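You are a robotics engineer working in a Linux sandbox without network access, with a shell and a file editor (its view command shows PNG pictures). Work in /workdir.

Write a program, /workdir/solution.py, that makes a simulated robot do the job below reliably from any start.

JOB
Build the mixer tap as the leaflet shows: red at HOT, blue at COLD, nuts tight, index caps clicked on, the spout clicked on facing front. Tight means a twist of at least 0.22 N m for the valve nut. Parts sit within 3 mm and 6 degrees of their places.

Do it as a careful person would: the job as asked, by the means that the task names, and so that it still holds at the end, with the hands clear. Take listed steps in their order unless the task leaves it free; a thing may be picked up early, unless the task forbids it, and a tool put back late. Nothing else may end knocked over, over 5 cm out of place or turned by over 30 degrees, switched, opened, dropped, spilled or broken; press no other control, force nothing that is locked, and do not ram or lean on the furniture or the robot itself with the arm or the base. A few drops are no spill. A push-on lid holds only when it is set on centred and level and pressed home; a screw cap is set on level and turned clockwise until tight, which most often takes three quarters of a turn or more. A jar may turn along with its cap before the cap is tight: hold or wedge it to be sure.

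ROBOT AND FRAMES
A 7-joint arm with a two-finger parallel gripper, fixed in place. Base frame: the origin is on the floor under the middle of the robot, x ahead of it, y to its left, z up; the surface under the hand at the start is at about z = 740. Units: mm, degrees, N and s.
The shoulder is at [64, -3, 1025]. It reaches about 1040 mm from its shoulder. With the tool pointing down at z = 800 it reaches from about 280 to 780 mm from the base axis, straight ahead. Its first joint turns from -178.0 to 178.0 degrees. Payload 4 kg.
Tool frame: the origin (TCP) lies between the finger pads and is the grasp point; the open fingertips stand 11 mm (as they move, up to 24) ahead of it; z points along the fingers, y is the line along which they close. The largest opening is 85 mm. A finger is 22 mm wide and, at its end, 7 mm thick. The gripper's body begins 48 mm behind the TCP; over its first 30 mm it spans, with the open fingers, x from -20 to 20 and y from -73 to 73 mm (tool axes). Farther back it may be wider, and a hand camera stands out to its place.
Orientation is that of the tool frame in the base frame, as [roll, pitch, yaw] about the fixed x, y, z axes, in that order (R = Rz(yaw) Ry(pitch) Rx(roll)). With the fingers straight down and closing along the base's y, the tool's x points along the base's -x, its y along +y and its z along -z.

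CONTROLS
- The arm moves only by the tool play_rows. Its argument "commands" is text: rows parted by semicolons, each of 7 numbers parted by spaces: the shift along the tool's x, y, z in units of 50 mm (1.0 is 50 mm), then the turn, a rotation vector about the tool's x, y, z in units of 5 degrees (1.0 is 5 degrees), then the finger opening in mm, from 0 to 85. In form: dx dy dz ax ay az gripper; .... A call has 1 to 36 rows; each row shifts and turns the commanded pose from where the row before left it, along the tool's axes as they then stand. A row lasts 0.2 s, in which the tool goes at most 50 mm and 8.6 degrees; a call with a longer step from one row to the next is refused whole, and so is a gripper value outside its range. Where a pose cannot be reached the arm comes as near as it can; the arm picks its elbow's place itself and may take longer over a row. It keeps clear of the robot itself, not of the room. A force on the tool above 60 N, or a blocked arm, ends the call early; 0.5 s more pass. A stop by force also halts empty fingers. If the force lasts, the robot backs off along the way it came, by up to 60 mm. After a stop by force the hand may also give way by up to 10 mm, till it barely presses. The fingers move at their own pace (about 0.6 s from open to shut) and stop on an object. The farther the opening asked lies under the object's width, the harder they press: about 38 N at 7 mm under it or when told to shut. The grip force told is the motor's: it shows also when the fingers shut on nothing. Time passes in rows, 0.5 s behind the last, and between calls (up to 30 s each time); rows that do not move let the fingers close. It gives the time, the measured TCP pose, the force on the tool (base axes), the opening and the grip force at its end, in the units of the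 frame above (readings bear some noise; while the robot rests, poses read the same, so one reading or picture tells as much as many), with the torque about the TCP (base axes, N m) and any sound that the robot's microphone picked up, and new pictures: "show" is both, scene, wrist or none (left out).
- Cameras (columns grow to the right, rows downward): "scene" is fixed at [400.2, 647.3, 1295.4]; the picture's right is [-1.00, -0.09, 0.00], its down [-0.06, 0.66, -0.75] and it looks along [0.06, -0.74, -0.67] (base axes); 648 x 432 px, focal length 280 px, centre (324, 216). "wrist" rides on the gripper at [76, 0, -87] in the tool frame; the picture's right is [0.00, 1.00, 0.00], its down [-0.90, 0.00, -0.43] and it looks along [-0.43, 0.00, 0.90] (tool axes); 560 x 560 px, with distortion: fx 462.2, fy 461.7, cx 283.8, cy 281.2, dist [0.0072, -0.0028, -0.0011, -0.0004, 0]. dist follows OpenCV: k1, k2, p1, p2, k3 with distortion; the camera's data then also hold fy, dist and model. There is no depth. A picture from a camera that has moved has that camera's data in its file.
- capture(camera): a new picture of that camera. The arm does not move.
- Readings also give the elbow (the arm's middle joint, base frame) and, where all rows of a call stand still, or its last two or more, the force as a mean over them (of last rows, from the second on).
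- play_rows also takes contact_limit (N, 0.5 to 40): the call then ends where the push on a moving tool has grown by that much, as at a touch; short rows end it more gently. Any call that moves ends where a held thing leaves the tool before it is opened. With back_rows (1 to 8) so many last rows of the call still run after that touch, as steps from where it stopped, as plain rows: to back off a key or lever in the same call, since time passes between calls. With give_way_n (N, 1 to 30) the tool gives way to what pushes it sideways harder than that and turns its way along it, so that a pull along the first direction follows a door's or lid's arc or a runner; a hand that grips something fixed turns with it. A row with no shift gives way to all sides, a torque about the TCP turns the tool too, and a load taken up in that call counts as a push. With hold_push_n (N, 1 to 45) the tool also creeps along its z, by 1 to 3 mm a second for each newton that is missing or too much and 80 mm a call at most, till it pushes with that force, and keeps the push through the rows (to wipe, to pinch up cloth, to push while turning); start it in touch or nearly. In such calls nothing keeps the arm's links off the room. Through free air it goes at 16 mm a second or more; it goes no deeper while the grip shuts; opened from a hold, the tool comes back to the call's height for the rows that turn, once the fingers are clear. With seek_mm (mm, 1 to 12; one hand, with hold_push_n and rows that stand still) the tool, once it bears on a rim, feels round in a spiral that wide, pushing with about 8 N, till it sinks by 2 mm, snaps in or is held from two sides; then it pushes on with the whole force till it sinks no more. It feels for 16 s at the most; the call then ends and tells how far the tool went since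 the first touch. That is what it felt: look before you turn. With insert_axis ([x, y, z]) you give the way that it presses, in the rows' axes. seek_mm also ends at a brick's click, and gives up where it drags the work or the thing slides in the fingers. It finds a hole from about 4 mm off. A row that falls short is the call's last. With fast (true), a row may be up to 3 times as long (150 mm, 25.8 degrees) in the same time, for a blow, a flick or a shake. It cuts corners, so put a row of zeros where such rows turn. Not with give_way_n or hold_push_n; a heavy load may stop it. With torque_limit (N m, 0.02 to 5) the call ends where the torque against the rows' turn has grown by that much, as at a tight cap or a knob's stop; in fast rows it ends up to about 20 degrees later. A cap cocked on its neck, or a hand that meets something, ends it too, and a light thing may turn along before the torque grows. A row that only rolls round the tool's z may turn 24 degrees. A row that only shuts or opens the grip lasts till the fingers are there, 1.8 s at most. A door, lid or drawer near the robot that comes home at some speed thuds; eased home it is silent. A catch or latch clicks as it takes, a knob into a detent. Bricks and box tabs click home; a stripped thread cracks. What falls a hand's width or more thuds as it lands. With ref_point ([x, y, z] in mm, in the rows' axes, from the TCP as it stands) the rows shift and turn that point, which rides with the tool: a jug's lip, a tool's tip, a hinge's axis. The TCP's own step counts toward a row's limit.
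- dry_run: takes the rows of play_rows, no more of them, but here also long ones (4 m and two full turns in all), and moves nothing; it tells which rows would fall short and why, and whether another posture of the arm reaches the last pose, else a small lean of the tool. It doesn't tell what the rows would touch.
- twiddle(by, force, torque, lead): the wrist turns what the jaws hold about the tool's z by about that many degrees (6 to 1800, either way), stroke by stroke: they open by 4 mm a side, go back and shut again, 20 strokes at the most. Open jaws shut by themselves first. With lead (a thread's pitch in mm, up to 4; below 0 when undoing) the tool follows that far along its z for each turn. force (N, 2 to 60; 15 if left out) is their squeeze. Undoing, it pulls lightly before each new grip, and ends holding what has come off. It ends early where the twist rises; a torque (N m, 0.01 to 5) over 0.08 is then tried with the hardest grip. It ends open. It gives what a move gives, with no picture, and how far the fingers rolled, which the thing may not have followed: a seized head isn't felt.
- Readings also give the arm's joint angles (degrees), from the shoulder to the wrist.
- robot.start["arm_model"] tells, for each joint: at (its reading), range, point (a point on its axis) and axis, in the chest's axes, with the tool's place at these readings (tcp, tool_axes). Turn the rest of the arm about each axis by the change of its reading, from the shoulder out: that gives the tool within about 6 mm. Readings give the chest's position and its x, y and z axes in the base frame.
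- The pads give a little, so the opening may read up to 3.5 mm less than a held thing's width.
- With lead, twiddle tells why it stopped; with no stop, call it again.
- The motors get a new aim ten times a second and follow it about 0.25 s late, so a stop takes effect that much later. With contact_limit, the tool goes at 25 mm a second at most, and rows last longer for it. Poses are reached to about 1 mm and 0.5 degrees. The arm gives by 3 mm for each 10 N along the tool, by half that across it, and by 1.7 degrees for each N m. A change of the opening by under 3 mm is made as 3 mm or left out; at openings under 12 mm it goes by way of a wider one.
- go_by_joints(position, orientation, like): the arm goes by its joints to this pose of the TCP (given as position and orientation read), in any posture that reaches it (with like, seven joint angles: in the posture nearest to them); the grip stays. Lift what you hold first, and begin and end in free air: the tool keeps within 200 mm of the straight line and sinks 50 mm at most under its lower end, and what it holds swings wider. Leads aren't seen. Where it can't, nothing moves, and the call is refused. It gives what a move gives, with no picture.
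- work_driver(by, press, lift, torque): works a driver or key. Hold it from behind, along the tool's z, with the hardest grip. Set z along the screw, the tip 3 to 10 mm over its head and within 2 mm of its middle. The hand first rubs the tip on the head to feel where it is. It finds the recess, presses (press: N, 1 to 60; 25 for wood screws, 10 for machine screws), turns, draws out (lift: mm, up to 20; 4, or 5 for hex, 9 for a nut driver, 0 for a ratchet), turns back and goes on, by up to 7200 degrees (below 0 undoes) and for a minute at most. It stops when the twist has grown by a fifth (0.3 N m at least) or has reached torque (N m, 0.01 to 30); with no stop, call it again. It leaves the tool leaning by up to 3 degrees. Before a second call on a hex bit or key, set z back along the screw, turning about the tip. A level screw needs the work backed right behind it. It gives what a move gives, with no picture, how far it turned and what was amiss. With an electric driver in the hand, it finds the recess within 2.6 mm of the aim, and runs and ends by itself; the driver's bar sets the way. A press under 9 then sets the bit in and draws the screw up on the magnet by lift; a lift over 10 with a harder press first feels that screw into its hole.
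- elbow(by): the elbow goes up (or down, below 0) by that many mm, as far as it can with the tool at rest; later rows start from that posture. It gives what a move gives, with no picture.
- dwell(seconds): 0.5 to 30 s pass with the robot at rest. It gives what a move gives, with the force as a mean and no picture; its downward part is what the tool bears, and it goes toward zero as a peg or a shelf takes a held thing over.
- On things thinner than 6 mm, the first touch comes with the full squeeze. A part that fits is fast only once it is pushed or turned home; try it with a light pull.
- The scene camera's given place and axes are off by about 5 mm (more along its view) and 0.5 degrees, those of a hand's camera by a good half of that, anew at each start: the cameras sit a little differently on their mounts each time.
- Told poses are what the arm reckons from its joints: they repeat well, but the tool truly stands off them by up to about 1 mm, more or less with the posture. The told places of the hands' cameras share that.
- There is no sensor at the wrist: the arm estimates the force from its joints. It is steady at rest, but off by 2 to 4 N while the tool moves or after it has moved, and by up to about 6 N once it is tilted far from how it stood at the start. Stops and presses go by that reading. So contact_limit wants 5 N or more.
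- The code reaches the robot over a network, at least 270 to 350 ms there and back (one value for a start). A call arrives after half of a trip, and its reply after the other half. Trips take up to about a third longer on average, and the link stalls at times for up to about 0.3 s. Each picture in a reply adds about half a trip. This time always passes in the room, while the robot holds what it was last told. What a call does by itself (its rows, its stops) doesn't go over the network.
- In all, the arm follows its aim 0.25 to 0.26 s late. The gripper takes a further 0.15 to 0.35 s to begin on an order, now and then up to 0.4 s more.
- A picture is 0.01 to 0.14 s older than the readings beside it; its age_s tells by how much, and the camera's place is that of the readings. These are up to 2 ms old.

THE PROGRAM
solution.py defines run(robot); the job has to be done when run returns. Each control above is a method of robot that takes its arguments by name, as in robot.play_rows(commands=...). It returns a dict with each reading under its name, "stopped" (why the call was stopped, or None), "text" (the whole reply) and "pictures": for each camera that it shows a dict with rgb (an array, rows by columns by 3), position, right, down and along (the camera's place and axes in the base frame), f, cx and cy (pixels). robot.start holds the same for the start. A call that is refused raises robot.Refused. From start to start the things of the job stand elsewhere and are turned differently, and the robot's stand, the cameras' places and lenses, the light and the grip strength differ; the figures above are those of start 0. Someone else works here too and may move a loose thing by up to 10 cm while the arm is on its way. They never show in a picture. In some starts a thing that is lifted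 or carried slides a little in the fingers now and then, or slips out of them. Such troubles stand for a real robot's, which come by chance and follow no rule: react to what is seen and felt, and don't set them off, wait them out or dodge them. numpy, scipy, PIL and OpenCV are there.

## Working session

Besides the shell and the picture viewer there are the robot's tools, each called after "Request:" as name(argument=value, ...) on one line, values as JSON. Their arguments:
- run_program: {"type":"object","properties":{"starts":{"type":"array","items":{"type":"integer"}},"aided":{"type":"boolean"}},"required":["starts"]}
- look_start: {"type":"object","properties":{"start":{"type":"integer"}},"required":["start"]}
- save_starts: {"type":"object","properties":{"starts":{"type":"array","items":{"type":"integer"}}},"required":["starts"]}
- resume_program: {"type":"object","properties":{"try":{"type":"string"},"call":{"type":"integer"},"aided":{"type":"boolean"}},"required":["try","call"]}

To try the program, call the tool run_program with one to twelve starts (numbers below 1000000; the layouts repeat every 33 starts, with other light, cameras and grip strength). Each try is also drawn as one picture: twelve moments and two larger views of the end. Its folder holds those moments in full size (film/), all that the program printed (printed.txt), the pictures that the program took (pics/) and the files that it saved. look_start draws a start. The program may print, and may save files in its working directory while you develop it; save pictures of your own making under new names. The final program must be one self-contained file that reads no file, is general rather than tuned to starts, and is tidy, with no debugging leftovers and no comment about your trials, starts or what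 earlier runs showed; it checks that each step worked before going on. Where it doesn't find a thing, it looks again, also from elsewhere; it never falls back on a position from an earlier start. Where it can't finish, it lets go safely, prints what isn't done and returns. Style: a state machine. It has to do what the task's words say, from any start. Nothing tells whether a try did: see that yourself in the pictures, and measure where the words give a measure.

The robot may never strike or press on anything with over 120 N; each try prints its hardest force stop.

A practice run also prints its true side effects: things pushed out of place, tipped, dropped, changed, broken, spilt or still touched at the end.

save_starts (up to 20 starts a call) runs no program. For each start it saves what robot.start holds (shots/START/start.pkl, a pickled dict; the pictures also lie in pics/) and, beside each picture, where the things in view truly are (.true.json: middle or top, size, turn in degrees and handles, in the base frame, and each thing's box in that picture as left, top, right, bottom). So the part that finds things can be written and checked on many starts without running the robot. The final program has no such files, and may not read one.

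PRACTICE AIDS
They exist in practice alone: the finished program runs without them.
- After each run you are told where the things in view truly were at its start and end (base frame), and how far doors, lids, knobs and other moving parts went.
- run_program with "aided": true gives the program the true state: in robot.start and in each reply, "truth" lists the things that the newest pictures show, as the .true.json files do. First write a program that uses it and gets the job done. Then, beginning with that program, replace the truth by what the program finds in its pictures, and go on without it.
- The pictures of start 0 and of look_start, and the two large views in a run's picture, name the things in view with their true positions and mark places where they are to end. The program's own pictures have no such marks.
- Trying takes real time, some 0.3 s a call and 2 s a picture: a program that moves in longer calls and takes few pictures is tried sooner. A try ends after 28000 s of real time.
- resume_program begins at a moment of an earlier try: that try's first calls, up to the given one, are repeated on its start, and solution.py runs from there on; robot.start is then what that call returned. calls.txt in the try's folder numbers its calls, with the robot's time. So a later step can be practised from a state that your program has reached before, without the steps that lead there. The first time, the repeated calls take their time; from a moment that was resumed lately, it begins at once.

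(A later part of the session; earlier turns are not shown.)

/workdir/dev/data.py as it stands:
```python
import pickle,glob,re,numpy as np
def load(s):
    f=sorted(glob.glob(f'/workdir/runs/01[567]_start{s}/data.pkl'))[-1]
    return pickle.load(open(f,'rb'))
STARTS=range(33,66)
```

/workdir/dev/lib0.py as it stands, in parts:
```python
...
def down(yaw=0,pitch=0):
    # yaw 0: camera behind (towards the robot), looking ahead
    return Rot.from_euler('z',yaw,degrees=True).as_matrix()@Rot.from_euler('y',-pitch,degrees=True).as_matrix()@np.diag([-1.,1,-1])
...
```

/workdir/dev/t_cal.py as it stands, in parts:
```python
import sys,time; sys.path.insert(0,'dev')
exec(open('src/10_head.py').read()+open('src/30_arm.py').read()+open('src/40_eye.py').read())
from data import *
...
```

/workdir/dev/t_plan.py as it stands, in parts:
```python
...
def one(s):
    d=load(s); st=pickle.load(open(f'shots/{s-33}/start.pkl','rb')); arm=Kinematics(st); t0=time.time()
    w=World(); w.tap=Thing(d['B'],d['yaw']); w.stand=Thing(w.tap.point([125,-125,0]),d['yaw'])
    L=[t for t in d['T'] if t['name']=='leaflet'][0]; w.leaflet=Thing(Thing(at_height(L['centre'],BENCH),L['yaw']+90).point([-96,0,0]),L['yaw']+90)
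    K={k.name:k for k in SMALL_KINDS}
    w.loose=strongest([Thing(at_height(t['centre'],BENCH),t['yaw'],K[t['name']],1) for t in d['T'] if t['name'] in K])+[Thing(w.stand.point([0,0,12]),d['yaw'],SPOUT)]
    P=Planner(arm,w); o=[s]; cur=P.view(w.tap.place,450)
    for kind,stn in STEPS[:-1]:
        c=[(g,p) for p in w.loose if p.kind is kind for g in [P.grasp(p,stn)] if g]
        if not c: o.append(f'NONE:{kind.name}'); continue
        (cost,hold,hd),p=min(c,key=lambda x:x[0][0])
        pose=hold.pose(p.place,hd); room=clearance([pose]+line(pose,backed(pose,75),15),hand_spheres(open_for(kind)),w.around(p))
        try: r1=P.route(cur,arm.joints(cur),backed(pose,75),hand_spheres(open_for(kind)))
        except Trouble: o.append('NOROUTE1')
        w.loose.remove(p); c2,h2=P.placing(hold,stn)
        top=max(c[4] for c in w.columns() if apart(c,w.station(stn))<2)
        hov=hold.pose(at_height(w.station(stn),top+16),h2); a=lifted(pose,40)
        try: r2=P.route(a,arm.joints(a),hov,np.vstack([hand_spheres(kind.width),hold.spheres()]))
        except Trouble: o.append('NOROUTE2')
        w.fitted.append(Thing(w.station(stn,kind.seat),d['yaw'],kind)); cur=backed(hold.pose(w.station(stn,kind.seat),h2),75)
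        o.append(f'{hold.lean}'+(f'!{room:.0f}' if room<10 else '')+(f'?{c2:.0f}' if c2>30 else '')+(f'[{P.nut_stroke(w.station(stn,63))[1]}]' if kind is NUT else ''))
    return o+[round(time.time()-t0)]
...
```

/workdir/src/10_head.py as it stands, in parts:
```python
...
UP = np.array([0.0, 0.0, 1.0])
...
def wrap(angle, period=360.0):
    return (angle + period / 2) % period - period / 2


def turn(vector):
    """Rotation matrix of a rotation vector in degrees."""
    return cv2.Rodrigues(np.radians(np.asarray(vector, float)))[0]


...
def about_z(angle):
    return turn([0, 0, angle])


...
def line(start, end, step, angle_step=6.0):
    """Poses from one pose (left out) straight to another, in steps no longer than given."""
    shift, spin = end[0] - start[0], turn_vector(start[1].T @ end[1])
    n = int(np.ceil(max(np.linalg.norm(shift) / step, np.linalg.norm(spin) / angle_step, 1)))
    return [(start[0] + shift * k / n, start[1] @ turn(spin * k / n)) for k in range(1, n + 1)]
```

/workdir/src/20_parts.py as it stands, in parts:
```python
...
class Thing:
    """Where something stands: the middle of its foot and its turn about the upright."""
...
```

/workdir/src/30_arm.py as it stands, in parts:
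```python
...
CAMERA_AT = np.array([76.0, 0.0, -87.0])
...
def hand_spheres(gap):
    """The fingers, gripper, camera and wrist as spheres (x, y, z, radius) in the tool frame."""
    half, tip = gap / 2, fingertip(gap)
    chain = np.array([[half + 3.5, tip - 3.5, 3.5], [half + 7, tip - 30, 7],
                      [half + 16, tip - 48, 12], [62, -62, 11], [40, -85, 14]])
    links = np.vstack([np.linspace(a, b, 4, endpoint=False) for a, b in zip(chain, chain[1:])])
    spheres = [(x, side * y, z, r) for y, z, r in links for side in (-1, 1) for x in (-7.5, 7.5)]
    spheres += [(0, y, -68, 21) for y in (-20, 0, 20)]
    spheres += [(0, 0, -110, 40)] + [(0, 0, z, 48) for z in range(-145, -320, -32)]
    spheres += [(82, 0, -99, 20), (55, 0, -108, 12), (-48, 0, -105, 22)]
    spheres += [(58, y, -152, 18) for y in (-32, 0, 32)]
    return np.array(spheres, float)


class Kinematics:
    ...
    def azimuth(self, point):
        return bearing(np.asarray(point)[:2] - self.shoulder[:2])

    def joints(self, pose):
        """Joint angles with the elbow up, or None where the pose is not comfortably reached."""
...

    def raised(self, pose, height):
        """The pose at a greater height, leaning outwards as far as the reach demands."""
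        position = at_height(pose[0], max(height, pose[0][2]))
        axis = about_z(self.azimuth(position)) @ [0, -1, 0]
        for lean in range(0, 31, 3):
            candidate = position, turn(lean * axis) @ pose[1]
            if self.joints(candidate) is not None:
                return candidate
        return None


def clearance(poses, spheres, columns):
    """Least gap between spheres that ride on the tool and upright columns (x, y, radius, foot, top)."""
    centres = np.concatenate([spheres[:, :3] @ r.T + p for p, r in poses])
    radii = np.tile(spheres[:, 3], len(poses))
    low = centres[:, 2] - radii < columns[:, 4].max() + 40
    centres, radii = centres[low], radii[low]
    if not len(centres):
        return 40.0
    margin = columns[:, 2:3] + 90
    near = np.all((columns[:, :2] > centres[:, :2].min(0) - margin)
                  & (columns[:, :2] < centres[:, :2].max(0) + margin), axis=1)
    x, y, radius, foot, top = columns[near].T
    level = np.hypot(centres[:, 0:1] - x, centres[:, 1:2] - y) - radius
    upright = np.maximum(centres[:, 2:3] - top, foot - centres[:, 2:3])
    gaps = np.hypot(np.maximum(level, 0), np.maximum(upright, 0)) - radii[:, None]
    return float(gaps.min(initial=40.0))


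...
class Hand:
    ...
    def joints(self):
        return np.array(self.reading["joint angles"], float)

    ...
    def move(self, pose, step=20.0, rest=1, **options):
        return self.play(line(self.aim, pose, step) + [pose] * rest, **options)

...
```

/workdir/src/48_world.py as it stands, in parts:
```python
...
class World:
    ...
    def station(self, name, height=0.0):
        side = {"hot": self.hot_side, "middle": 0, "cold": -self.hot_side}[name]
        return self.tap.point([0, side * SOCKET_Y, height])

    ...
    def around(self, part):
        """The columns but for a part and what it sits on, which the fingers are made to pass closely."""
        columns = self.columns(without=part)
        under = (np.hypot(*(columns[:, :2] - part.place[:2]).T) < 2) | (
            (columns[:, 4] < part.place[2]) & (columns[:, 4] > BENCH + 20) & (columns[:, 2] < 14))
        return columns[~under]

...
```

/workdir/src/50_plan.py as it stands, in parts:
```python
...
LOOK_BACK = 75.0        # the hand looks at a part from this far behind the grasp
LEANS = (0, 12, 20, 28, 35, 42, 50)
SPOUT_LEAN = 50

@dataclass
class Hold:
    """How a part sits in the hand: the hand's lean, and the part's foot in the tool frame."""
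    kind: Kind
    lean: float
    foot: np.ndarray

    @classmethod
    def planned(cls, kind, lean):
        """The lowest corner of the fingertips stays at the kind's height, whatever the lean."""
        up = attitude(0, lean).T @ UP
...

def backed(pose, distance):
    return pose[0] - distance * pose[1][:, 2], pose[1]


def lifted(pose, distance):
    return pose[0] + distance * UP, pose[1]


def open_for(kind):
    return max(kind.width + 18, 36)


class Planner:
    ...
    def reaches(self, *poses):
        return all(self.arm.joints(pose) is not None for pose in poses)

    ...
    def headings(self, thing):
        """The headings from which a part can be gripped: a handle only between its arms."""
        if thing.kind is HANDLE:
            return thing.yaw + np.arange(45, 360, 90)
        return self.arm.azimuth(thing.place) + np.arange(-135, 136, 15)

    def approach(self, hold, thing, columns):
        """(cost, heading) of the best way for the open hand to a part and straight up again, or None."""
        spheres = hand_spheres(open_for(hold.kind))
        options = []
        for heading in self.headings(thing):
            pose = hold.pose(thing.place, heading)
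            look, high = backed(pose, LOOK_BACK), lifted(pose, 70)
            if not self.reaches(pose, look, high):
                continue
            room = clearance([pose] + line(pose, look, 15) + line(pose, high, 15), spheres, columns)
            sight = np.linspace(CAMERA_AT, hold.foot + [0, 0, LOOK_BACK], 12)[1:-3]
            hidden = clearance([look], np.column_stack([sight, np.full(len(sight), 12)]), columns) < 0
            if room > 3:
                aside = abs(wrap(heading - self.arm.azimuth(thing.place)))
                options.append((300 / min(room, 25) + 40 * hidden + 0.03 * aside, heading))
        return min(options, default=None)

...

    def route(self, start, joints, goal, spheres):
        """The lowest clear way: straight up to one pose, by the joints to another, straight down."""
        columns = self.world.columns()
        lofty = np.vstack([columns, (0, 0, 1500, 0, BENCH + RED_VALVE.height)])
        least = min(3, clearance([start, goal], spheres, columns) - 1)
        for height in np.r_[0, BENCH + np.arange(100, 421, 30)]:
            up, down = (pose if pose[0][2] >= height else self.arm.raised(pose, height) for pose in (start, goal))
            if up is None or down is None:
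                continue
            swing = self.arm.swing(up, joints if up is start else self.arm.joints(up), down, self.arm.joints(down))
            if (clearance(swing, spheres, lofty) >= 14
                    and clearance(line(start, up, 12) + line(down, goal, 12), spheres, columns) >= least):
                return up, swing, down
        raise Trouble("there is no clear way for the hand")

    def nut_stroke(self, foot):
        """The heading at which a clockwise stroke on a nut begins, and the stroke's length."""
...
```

View /workdir/view/hand.png

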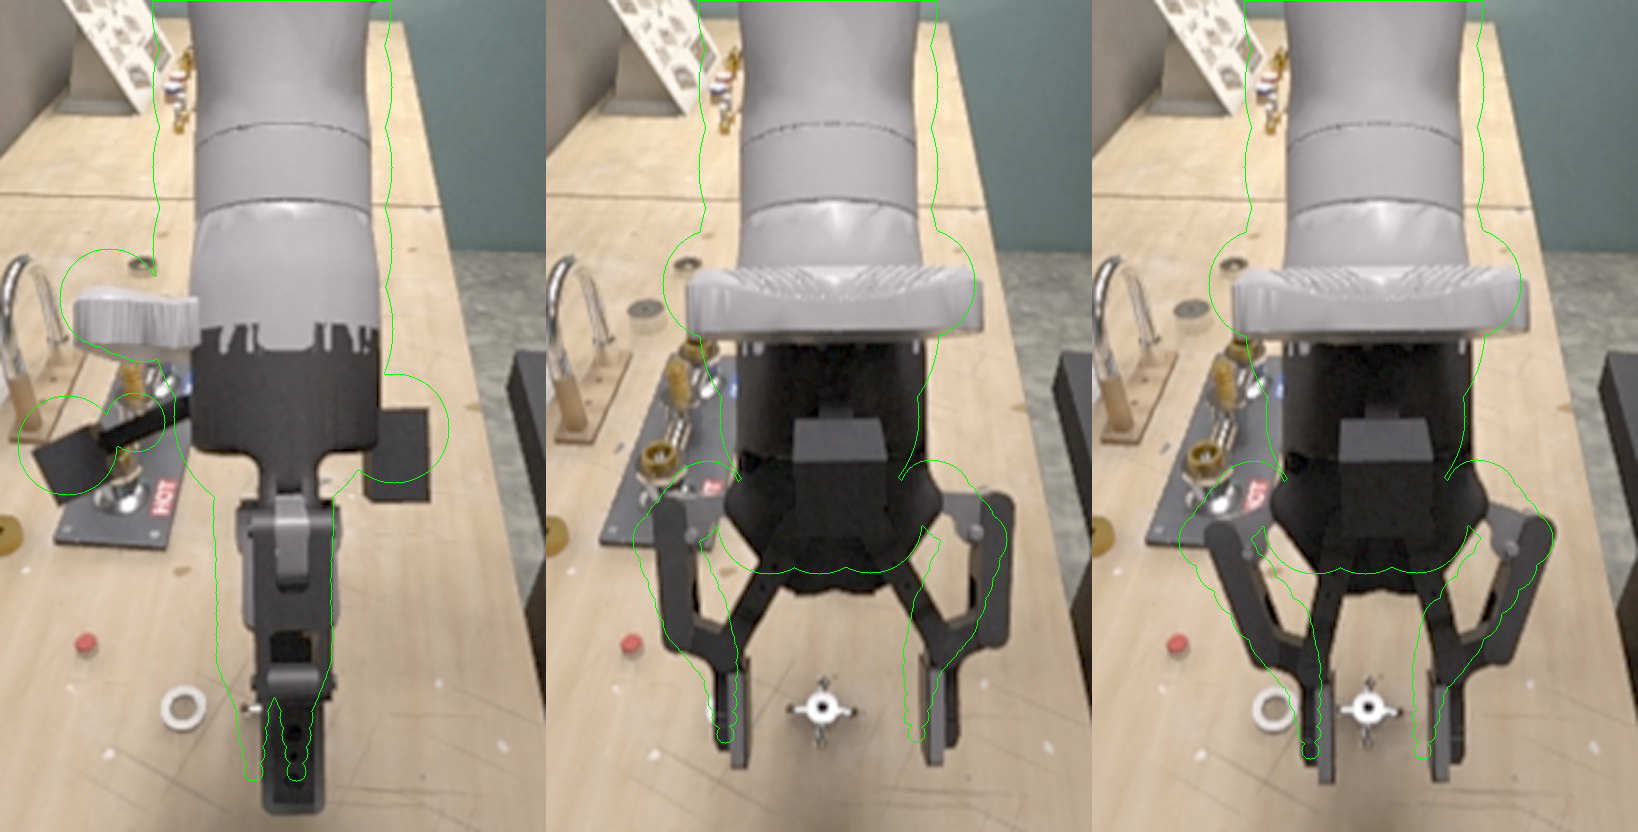

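```bash
cd /workdir; python3 - <<'E'
s=open('src/30_arm.py').read()
a=s.index('    chain = np.array([[half + 3.5'); b=s.index('    return np.array(spheres, float)')
s=s[:a]+'''    chain = np.array([[half + 3.5, tip - 3.5, 3.5], [half + 6.5, tip - 11, 6.5], [half + 7, tip - 34, 7],
                      [half + 18, tip - 48, 11], [max(54, half + 19), -71, 12], [25, -90, 14]])
    links = np.vstack([np.linspace(a, b, 3, endpoint=False) for a, b in zip(chain, chain[1:])])
    spheres = [(x, side * y, z, r) for y, z, r in links for side in (-1, 1) for x in (-7.5, 7.5)]
    spheres += [(0, y, -68, 21) for y in (-20, 0, 20)]
    spheres += [(0, 0, z, 39.5) for z in range(-118, -240, -18)] + [(0, 0, z, 48) for z in (-265, -290, -315)]
    spheres += [(80, 0, -97, 19), (52, 0, -110, 11), (-40, 0, -93, 17), (-40, 0, -107, 17)]
    spheres += [(56, y, -147, 17) for y in (-31, -10, 10, 31)]
'''+s[b:]
a=s.index('    def raised(self'); b=s.index('def clearance(')
s=s[:a]+'''    def eased(self, pose):
        """The pose, leaning outwards as far as the reach demands; None if that does not help."""
        axis = about_z(self.azimuth(pose[0])) @ [0, -1, 0]
        for lean in range(0, 31, 2):
            candidate = pose[0], turn(lean * axis) @ pose[1]
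            if self.joints(candidate) is not None:
                return candidate
        return None


'''+s[b:]
open('src/30_arm.py','w').write(s)
s=open('src/50_plan.py').read()
s=s.replace("LEANS = (0, 12, 20, 28, 35, 42, 50)","LEANS = (0, 4, 8, 12, 16, 20, 25, 30, 35, 40, 45, 50)")
s=s.replace("return max(kind.width + 18, 36)","return max(kind.width + 14, 30)")
s=s.replace("np.arange(-135, 136, 15)\n\n    def approach","np.arange(-130, 131, 10)\n\n    def approach")
a=s.index('    def approach('); b=s.index('    def route(')
s=s[:a]+'''    def access(self, hold, thing, slides=(0,)):
        """The best way for the open hand to a part and up again, or None.

        Where something overhangs the part, the hand comes down beside it and slides in.
        """
        spheres, columns = hand_spheres(open_for(hold.kind)), self.world.around(thing)
        best = None
        for heading, slide in itertools.product(self.headings(thing), slides):
            pose = hold.pose(thing.place, heading)
            if not self.reaches(pose):
                continue
            gate = self.arm.eased((pose[0] + about_z(heading) @ [slide, 0, 6], pose[1])) if slide else pose
            look, high = (gate and self.arm.eased(move(gate, LOOK_BACK)) for move in (backed, lifted))
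            if not (look and high):
                continue
            room = clearance(line(gate, pose, 10) + line(gate, look, 12) + line(gate, high, 12), spheres, columns)
            if room < 4:
                continue
            sight = np.linspace(look[0] + look[1] @ CAMERA_AT, thing.place + hold.kind.height * UP, 12)[:-3]
            hidden = clearance([(np.zeros(3), np.eye(3))], np.column_stack([sight, np.full(9, 10)]), columns) < 0
            aside = abs(wrap(heading - self.arm.azimuth(thing.place)))
            cost = 0.6 * hold.lean + 300 / min(room, 25) + 30 * hidden + 0.03 * aside + 0.3 * abs(slide)
            if not best or cost < best.cost:
                best = Access(cost, hold, heading, slide)
        return best

    def placing(self, hold, station):
        """The best way to set a held part on its place, or None."""
        return self.access(hold, Thing(self.world.station(station, hold.kind.seat), self.world.tap.yaw, hold.kind))

    def grasp(self, part, station):
        """The best grasp from which the part can also be fitted, or None."""
        best = None
        for slides in ((0,), (-40, -20, 20, 40)):
            for lean in LEANS:
                if best and best.cost < 0.6 * lean + 17 + 20 * any(slides):
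                    break
                taking = self.access(Hold.planned(part.kind, lean), part, slides)
                if taking and (not best or taking.cost < best.cost) and self.placing(taking.hold, station):
                    best = taking
        return best

'''+s[b:]
s=s.replace('''def backed(pose''','''@dataclass
class Access:
    """A way to a part: the hold, the hand's heading, and how far along that heading it comes down."""
    cost: float
    hold: Hold
    heading: float
    slide: float


def backed(pose''')
s=s.replace("pose if pose[0][2] >= height else self.arm.raised(pose, height) for pose in (start, goal))","pose if pose[0][2] >= height else self.arm.eased(lifted(pose, height - pose[0][2]))\n                        for pose in (start, goal))")
s=s.replace('''            gate = self.arm.eased((pose[0] + about_z(heading) @ [slide, 0, 6], pose[1])) if slide else pose
''','''            gate = self.gate(pose, heading, slide)
''')
s=s.replace('''    def access(self''','''    def gate(self, pose, heading, slide):
        """Where the hand comes down before it slides to a pose."""
        return self.arm.eased((pose[0] + about_z(heading) @ [slide, 0, 6], pose[1])) if slide else pose

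    def access(self''')
open('src/50_plan.py','w').write(s)
s=open('dev/t_plan.py').read()
a=s.index("        (cost,hold,hd),p="); b=s.index("        try: r1=")
s=s[:a]+"""        g,p=min(c,key=lambda x:x[0].cost); hold,hd=g.hold,g.heading
        pose0=hold.pose(p.place,hd); pose=P.gate(pose0,hd,g.slide); look=arm.eased(backed(pose,75)); room=clearance([pose0]+line(pose,look,15)+line(pose,arm.eased(lifted(pose,75)),12),hand_spheres(open_for(kind)),w.around(p))
"""+s[b:]
s=s.replace("backed(pose,75),hand_spheres(open_for(kind)))\n        except","look,hand_spheres(open_for(kind)))\n        except").replace("c2,h2=P.placing(hold,stn)","g2=P.placing(hold,stn); c2,h2=g2.cost-.6*hold.lean,g2.heading").replace("a=lifted(pose,40)","a=arm.eased(lifted(pose,40))").replace("(f'!{room:.0f}' if room<10 else '')","(f'!{room:.0f}' if room<10 else '')+(f's{g.slide}' if g.slide else '')").replace("+(f'[{P.nut_stroke(w.station(stn,63))[1]}]' if kind is NUT else '')","")
open('dev/t_plan.py','w').write(s)
E
OMP_NUM_THREADS=1 python3 dev/t_plan.py | grep -E "[!?sN]"
```

```text
41 0 0 0 0 0 0 0 0 0 0 45!6?53 0 16
44 0 0 0 0 8 NONE:valve shroud 0 0 0 0 0 0 15
54 4 0 0 0 0 8!9 0 0 0 0 0 0 5
57 0 8 0 0 0 8 0 0 0 0 NONE:bearing ring 0 13
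58 0 0 0 0 0 12 0 0 0 0 0!9 30 5
60 0 0 0 0 0 12 0 30 0 0 0!9 0 5
64 0 8!10 0 0 0 4 0 12 0 0 0 0 4
```

```bash
cd /workdir; ls; ls src dev; cat src/10_head.py src/20_parts.py
```

```text
dev
pics
runs
shots
solution.py
src
start0
view
dev:
collect.py
data.py
lib0.py
lib1.py
m1.py
mont.py
pr.sh
sheet.py
t_cal.py
t_det.py
t_dim.py
t_find.py
t_plan.py
vis0.py

src:
10_head.py
20_parts.py
30_arm.py
40_eye.py
45_find.py
48_world.py
50_plan.py
"""Builds the mixer tap in the leaflet's order.

The hand camera finds the tap's plate, is calibrated on it and then finds every part.
A state machine takes the parts one by one through find, grasp, carry, fit and check.
Units are mm, degrees, N and N m; poses are (position, rotation matrix) in the base frame.
"""
import itertools
from dataclasses import dataclass, field

import cv2
import numpy as np
from scipy import ndimage
from scipy.optimize import least_squares
from scipy.spatial.transform import Rotation

BENCH = 740.0
UP = np.array([0.0, 0.0, 1.0])


# ---------------------------------------------------------------- geometry

def wrap(angle, period=360.0):
    return (angle + period / 2) % period - period / 2


def turn(vector):
    """Rotation matrix of a rotation vector in degrees."""
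    return cv2.Rodrigues(np.radians(np.asarray(vector, float)))[0]


def turn_vector(matrix):
    return Rotation.from_matrix(matrix).as_rotvec(degrees=True)


def about_z(angle):
    return turn([0, 0, angle])


def about_y(angle):
    return turn([0, angle, 0])


def bearing(vector):
    return float(np.degrees(np.arctan2(vector[1], vector[0])))


def unit(vector):
    return vector / np.linalg.norm(vector, axis=-1, keepdims=True)


def at_height(point, z):
    return np.array([point[0], point[1], z], float)


def apart(a, b):
    """Level distance between two points."""
    return float(np.hypot(a[0] - b[0], a[1] - b[1]))


def attitude(heading, lean=0.0):
    """Fingers down and the camera towards `heading`; the fingertips lean that way too."""
    return about_z(heading) @ about_y(-lean) @ np.diag([1.0, -1.0, -1.0])


def line(start, end, step, angle_step=6.0):
    """Poses from one pose (left out) straight to another, in steps no longer than given."""
    shift, spin = end[0] - start[0], turn_vector(start[1].T @ end[1])
    n = int(np.ceil(max(np.linalg.norm(shift) / step, np.linalg.norm(spin) / angle_step, 1)))
    return [(start[0] + shift * k / n, start[1] @ turn(spin * k / n)) for k in range(1, n + 1)]




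# ---------------------------------------------------------------- the tap and its parts

@dataclass(frozen=True)
class Kind:
    """A kind of part. Heights count from its foot, those of its place on the tap from the bench."""
    name: str
    shape: tuple    # (radius, top) of the upright cylinders that enclose it
    rims: tuple     # (height, radius) of the level circles that show from above
    width: float    # gap of the fingers on it
    tips: float     # height of the fingertips on it
    entry: float    # height of its foot where it would stick if it were off centre
    seat: float     # height of its foot where it comes to rest
    colour: str = ""

    @property
    def height(self):
        return max(top for _, top in self.shape)

    def level_rims(self, foot=0.0):
        return [(0, 0, foot + height, radius) for height, radius in self.rims]


RED_VALVE, BLUE_VALVE = (Kind(f"{colour} valve", ((11.2, 20), (5, 62)), ((20, 11), (61.5, 4.4)),
                              10, 28, 74, 54, colour) for colour in ("red", "blue"))
NUT = Kind("valve nut", ((20.6, 16),), ((16, 20.5), (16, 5.2)), 40.3, 3, 103, 68)
SHROUD = Kind("valve shroud", ((25.2, 26),), ((26, 24.9), (26, 5.5)), 49, 8, 92, 60)
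HANDLE = Kind("cross handle", ((29, 21),), ((21, 11.4), (21, 5.3)), 33, 5, 116, 86)
RED_CAP, BLUE_CAP = (Kind(f"{colour} index cap", ((9.5, 14),), ((13, 8.5),), 18.9, 3, 116, 107.3, colour)
                     for colour in ("red", "blue"))
RING = Kind("bearing ring", ((17.6, 9),), ((9, 17.6), (8.5, 10.8)), 34.6, 2, 110, 68)
COLLAR = Kind("spout collar", ((22, 14),), ((14, 21.8), (14, 11)), 43.8, 3, 110, 68)
SPOUT = Kind("spout", ((14.5, 33), (10, 100)), ((33, 14.5),), 19.6, 70, 110, 82)

STEPS = [(RED_VALVE, "hot"), (BLUE_VALVE, "cold"), (NUT, "hot"), (NUT, "cold"),
         (SHROUD, "hot"), (SHROUD, "cold"), (HANDLE, "hot"), (HANDLE, "cold"),
         (RED_CAP, "hot"), (BLUE_CAP, "cold"), (RING, "middle"), (COLLAR, "middle"), (SPOUT, "middle")]
SMALL_KINDS = [RED_VALVE, BLUE_VALVE, NUT, SHROUD, HANDLE, RED_CAP, BLUE_CAP, RING, COLLAR]

# The body in the frame of its plate: x to the back, y to the left. Rims are (x, y, height, radius).
SOCKET_Y = 90.0
SOCKET_RIMS = [(0, 0, 74, 16), (0, 0, 74, 12.5), (0, 0, 60, 25)]
SPIGOT_RIMS = [(0, 0, 110, 8.5), (0, 0, 68, 22)]
PLATE_SCREWS = [(x, y, 13, 4) for x in (-42, 42) for y in (-138, 138)]
BODY_RIMS = ([(0, y, h, r) for y in (-SOCKET_Y, SOCKET_Y) for _, _, h, r in SOCKET_RIMS]
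             + SPIGOT_RIMS + PLATE_SCREWS)
LABEL = (-43.0, 11.0)      # x and height of the HOT and COLD labels
NUT_PITCH, NUT_TRAVEL, NUT_TORQUE = 1.5, 5.0, 0.35

# The spout's stand, from the spout's own axis, with y towards the outlet.
STAND_HEIGHT, ARCH = 12.0, 60.0
STAND_RIMS = SPOUT.level_rims(STAND_HEIGHT) + [(0, y, 13, 3.7) for y in (40, 80)]

LEAFLET_WIDTH, LEAFLET_HEIGHT, LEAFLET_SLOPE = 420.0, 265.0, 0.45


def slab(xs, ys, top):
    """Columns (x, y, radius, foot, top) that cover a rectangle."""
    grid = [np.linspace(low + 10, high - 10, int((high - low) / 25) + 1) for low, high in (xs, ys)]
    return [(x, y, 13, 0, top) for x in grid[0] for y in grid[1]]


def part_columns(kind):
    """A part as columns about its own foot; the spout's arch runs along y."""
    columns = [(0, 0, radius, 0, top) for radius, top in kind.shape]
    if kind is SPOUT:
        for angle in np.radians(np.arange(10, 181, 10)):
            height = 100 + ARCH * np.sin(angle)
            columns.append((0, ARCH - ARCH * np.cos(angle), 11, height - 11, height + 11))
        columns.append((0, 2 * ARCH, 13, 70, 100))
    return columns


BODY_COLUMNS = (slab((-55, 55), (-150, 150), 13) + [(0, y, 13, 0, 55) for y in range(-60, 61, 15)]
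                + [(0, y, r, 0, top) for y in (-SOCKET_Y, SOCKET_Y) for r, top in ((25, 60), (16.5, 74))]
                + [(0, 0, 22, 0, 68), (0, 0, 10.5, 0, 110)])
STAND_COLUMNS = slab((-25, 25), (-25, 145), 13) + [(0, 0, 10, 0, 40), (0, 2 * ARCH, 13, 0, 84)]
LEAFLET_COLUMNS = [(LEAFLET_SLOPE * top + 10, y, 14, 0, top) for top in np.linspace(15, LEAFLET_HEIGHT, 11)
                   for y in np.linspace(10 - LEAFLET_WIDTH / 2, LEAFLET_WIDTH / 2 - 10, 20)]


@dataclass(eq=False)
class Thing:
    """Where something stands: the middle of its foot and its turn about the upright."""
    place: np.ndarray
    yaw: float = 0.0
    kind: Kind = None
    score: float = 0.0

    def point(self, offset):
        return self.place + np.asarray(offset, float) @ about_z(self.yaw).T

    def local(self, point):
        return (point - self.place) @ about_z(self.yaw)

    def columns(self, columns):
        columns = np.array(columns, float)
        spots = self.point(columns[:, :3] * [1, 1, 0])
        return np.column_stack([spots[:, :2], columns[:, 2], columns[:, 3:] + self.place[2]])
```

```bash
cd /workdir; cat src/30_arm.py
```

```text
# ---------------------------------------------------------------- the arm and the hand

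CAMERA_AT = np.array([76.0, 0.0, -87.0])
CAMERA_LEAN = 25.4
PAD_WIDTH = 22.0


def fingertip(gap):
    """How far the fingertips stand ahead of the TCP; they swing on an arc as they open."""
    return 24.4 - 57 + np.sqrt(57 ** 2 - (max(gap - 10, 0) / 2) ** 2)


def hand_spheres(gap):
    """The fingers, gripper, camera and wrist as spheres (x, y, z, radius) in the tool frame."""
    half, tip = gap / 2, fingertip(gap)
    chain = np.array([[half + 3.5, tip - 3.5, 3.5], [half + 6.5, tip - 11, 6.5], [half + 7, tip - 34, 7],
                      [half + 18, tip - 48, 11], [max(54, half + 19), -71, 12], [25, -90, 14]])
    links = np.vstack([np.linspace(a, b, 3, endpoint=False) for a, b in zip(chain, chain[1:])])
    spheres = [(x, side * y, z, r) for y, z, r in links for side in (-1, 1) for x in (-7.5, 7.5)]
    spheres += [(0, y, -68, 21) for y in (-20, 0, 20)]
    spheres += [(0, 0, z, 39.5) for z in range(-118, -240, -18)] + [(0, 0, z, 48) for z in (-265, -290, -315)]
    spheres += [(80, 0, -97, 19), (52, 0, -110, 11), (-40, 0, -93, 17), (-40, 0, -107, 17)]
    spheres += [(56, y, -147, 17) for y in (-31, -10, 10, 31)]
    return np.array(spheres, float)


class Kinematics:
    """The arm as a shoulder, an elbow and a wrist: enough to judge reach and to choose postures."""

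    def __init__(self, start):
        model = start["arm_model"]
        axes, origin = np.array(start["chest axes"]), np.array(start["chest position"])
        points = np.array(model["point"] + [model["tcp"]]) @ axes + origin
        self.shoulder = at_height(points[0], points[1][2])
        self.upper, self.fore, self.hand = (np.linalg.norm(points[b] - points[a])
                                            for a, b in ((1, 3), (3, 5), (5, 7)))
        self.limits = np.array(model["range"]) + np.outer([8, 8, 8, 12, 8, 6, 22], [1, -1])

    def azimuth(self, point):
        return bearing(np.asarray(point)[:2] - self.shoulder[:2])

    def joints(self, pose):
        """Joint angles with the elbow up, or None where the pose is not comfortably reached."""
        wrist = pose[0] - self.hand * pose[1][:, 2] - self.shoulder
        span = np.linalg.norm(wrist)
        bend = (span ** 2 - self.upper ** 2 - self.fore ** 2) / (2 * self.upper * self.fore)
        if abs(bend) >= 1:
            return None
        q4 = np.arccos(bend)
        q2 = np.arccos(wrist[2] / span) - np.arctan2(self.fore * np.sin(q4), self.upper + self.fore * bend)
        q1, q2, q4 = bearing(wrist), np.degrees(q2), np.degrees(q4)
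        m = (about_z(q1) @ about_y(q2 + q4)).T @ pose[1] @ about_z(180)
        q5 = -wrap(bearing(m[:, 2]), 180)
        m = about_z(q5) @ m
        q6 = np.degrees(np.arctan2(m[0, 2], m[2, 2]))
        q7 = -bearing((about_y(-q6) @ m)[:, 0])
        q = np.array([q1, q2, 0.0, q4, q5, q6, q7])
        return q if np.all((q > self.limits[:, 0]) & (q < self.limits[:, 1])) else None

    def pose(self, q):
        upper = about_z(q[0]) @ about_y(q[1])
        fore = upper @ about_z(-q[2]) @ about_y(q[3])
        tool = fore @ about_z(-q[4]) @ about_y(q[5]) @ about_z(180 - q[6])
        return self.shoulder + self.upper * upper[:, 2] + self.fore * fore[:, 2] + self.hand * tool[:, 2], tool

    def swing(self, start, q0, end, q1):
        """The poses passed when the joints go evenly from one posture to another."""
        off0, off1 = start[0] - self.pose(q0)[0], end[0] - self.pose(q1)[0]
        n = int(max(np.abs(q1 - q0).max() / 6, np.linalg.norm(end[0] - start[0]) / 12, 2))
        poses = []
        for t in np.linspace(0, 1, n + 1):
            position, rotation = self.pose(q0 + t * (q1 - q0))
            poses.append((position + (1 - t) * off0 + t * off1, rotation))
        return poses

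    def eased(self, pose):
        """The pose, leaning outwards as far as the reach demands; None if that does not help."""
        axis = about_z(self.azimuth(pose[0])) @ [0, -1, 0]
        for lean in range(0, 31, 2):
            candidate = pose[0], turn(lean * axis) @ pose[1]
            if self.joints(candidate) is not None:
                return candidate
        return None


def clearance(poses, spheres, columns):
    """Least gap between spheres that ride on the tool and upright columns (x, y, radius, foot, top)."""
    centres = np.concatenate([spheres[:, :3] @ r.T + p for p, r in poses])
    radii = np.tile(spheres[:, 3], len(poses))
    low = centres[:, 2] - radii < columns[:, 4].max() + 40
    centres, radii = centres[low], radii[low]
    if not len(centres):
        return 40.0
    margin = columns[:, 2:3] + 90
    near = np.all((columns[:, :2] > centres[:, :2].min(0) - margin)
                  & (columns[:, :2] < centres[:, :2].max(0) + margin), axis=1)
    x, y, radius, foot, top = columns[near].T
    level = np.hypot(centres[:, 0:1] - x, centres[:, 1:2] - y) - radius
    upright = np.maximum(centres[:, 2:3] - top, foot - centres[:, 2:3])
    gaps = np.hypot(np.maximum(level, 0), np.maximum(upright, 0)) - radii[:, None]
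    return float(gaps.min(initial=40.0))


class Dropped(Exception):
    """The held part has left the fingers."""


class Trouble(Exception):
    """A step did not go as planned; the message says how."""


class Hand:
    """Moves the robot. Rows are relative, so it keeps track of the commanded pose."""

    def __init__(self, robot):
        self.robot = robot
        self.reading = robot.start
        self.aim = self.pose
        self.opening = 85.0
        self.snapped = False

    @property
    def pose(self):
        rotation = Rotation.from_euler("xyz", self.reading["orientation"], degrees=True)
        return np.array(self.reading["position"], float), rotation.as_matrix()

    @property
    def joints(self):
        return np.array(self.reading["joint angles"], float)

    @property
    def gap(self):
        return self.reading["finger_gap"]

    @property
    def force(self):
        return np.array(self.reading.get("mean force", self.reading["ft_force"]), float)

    def take(self, reply):
        """Notes a reply and returns why the call stopped, if it did."""
        self.reading = reply
        self.snapped |= "snap" in reply["text"] or "click" in reply["text"]
        stopped = reply["stopped"]
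        if stopped:
            self.aim = self.pose
            if "left the tool" in stopped:
                raise Dropped()
        return stopped

    def play(self, poses, **options):
        """Goes through the poses, one a row. Returns why it stopped early, or None."""
        for first in range(0, len(poses), 36):
            rows = []
            for position, rotation in poses[first:first + 36]:
                p, r = self.aim
                row = [*(r.T @ (position - p) / 50), *(turn_vector(r.T @ rotation) / 5), self.opening]
                rows.append(" ".join(f"{value:.5f}" for value in row))
                self.aim = position, rotation
            stopped = self.take(self.robot.play_rows(commands=";".join(rows), **options))
            if stopped:
                return stopped
        return None

    def move(self, pose, step=20.0, rest=1, **options):
        return self.play(line(self.aim, pose, step) + [pose] * rest, **options)

    def shift(self, offset, step=20.0, rest=1, **options):
        return self.move((self.aim[0] + offset, self.aim[1]), step, rest, **options)

    def grip(self, opening):
        self.opening = float(np.clip(opening, 0, 85))
        self.play([self.aim] * 2)

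    def settle(self):
        """At rest in free air: counts further moves from where the tool really is."""
        self.aim = self.pose

    def go_by_joints(self, pose, joints):
        angles = Rotation.from_matrix(pose[1]).as_euler("xyz", degrees=True)
        reply = self.robot.go_by_joints(position=pose[0].tolist(), orientation=angles.tolist(),
                                        like=joints.tolist())
        self.aim = pose
        return self.take(reply)
```

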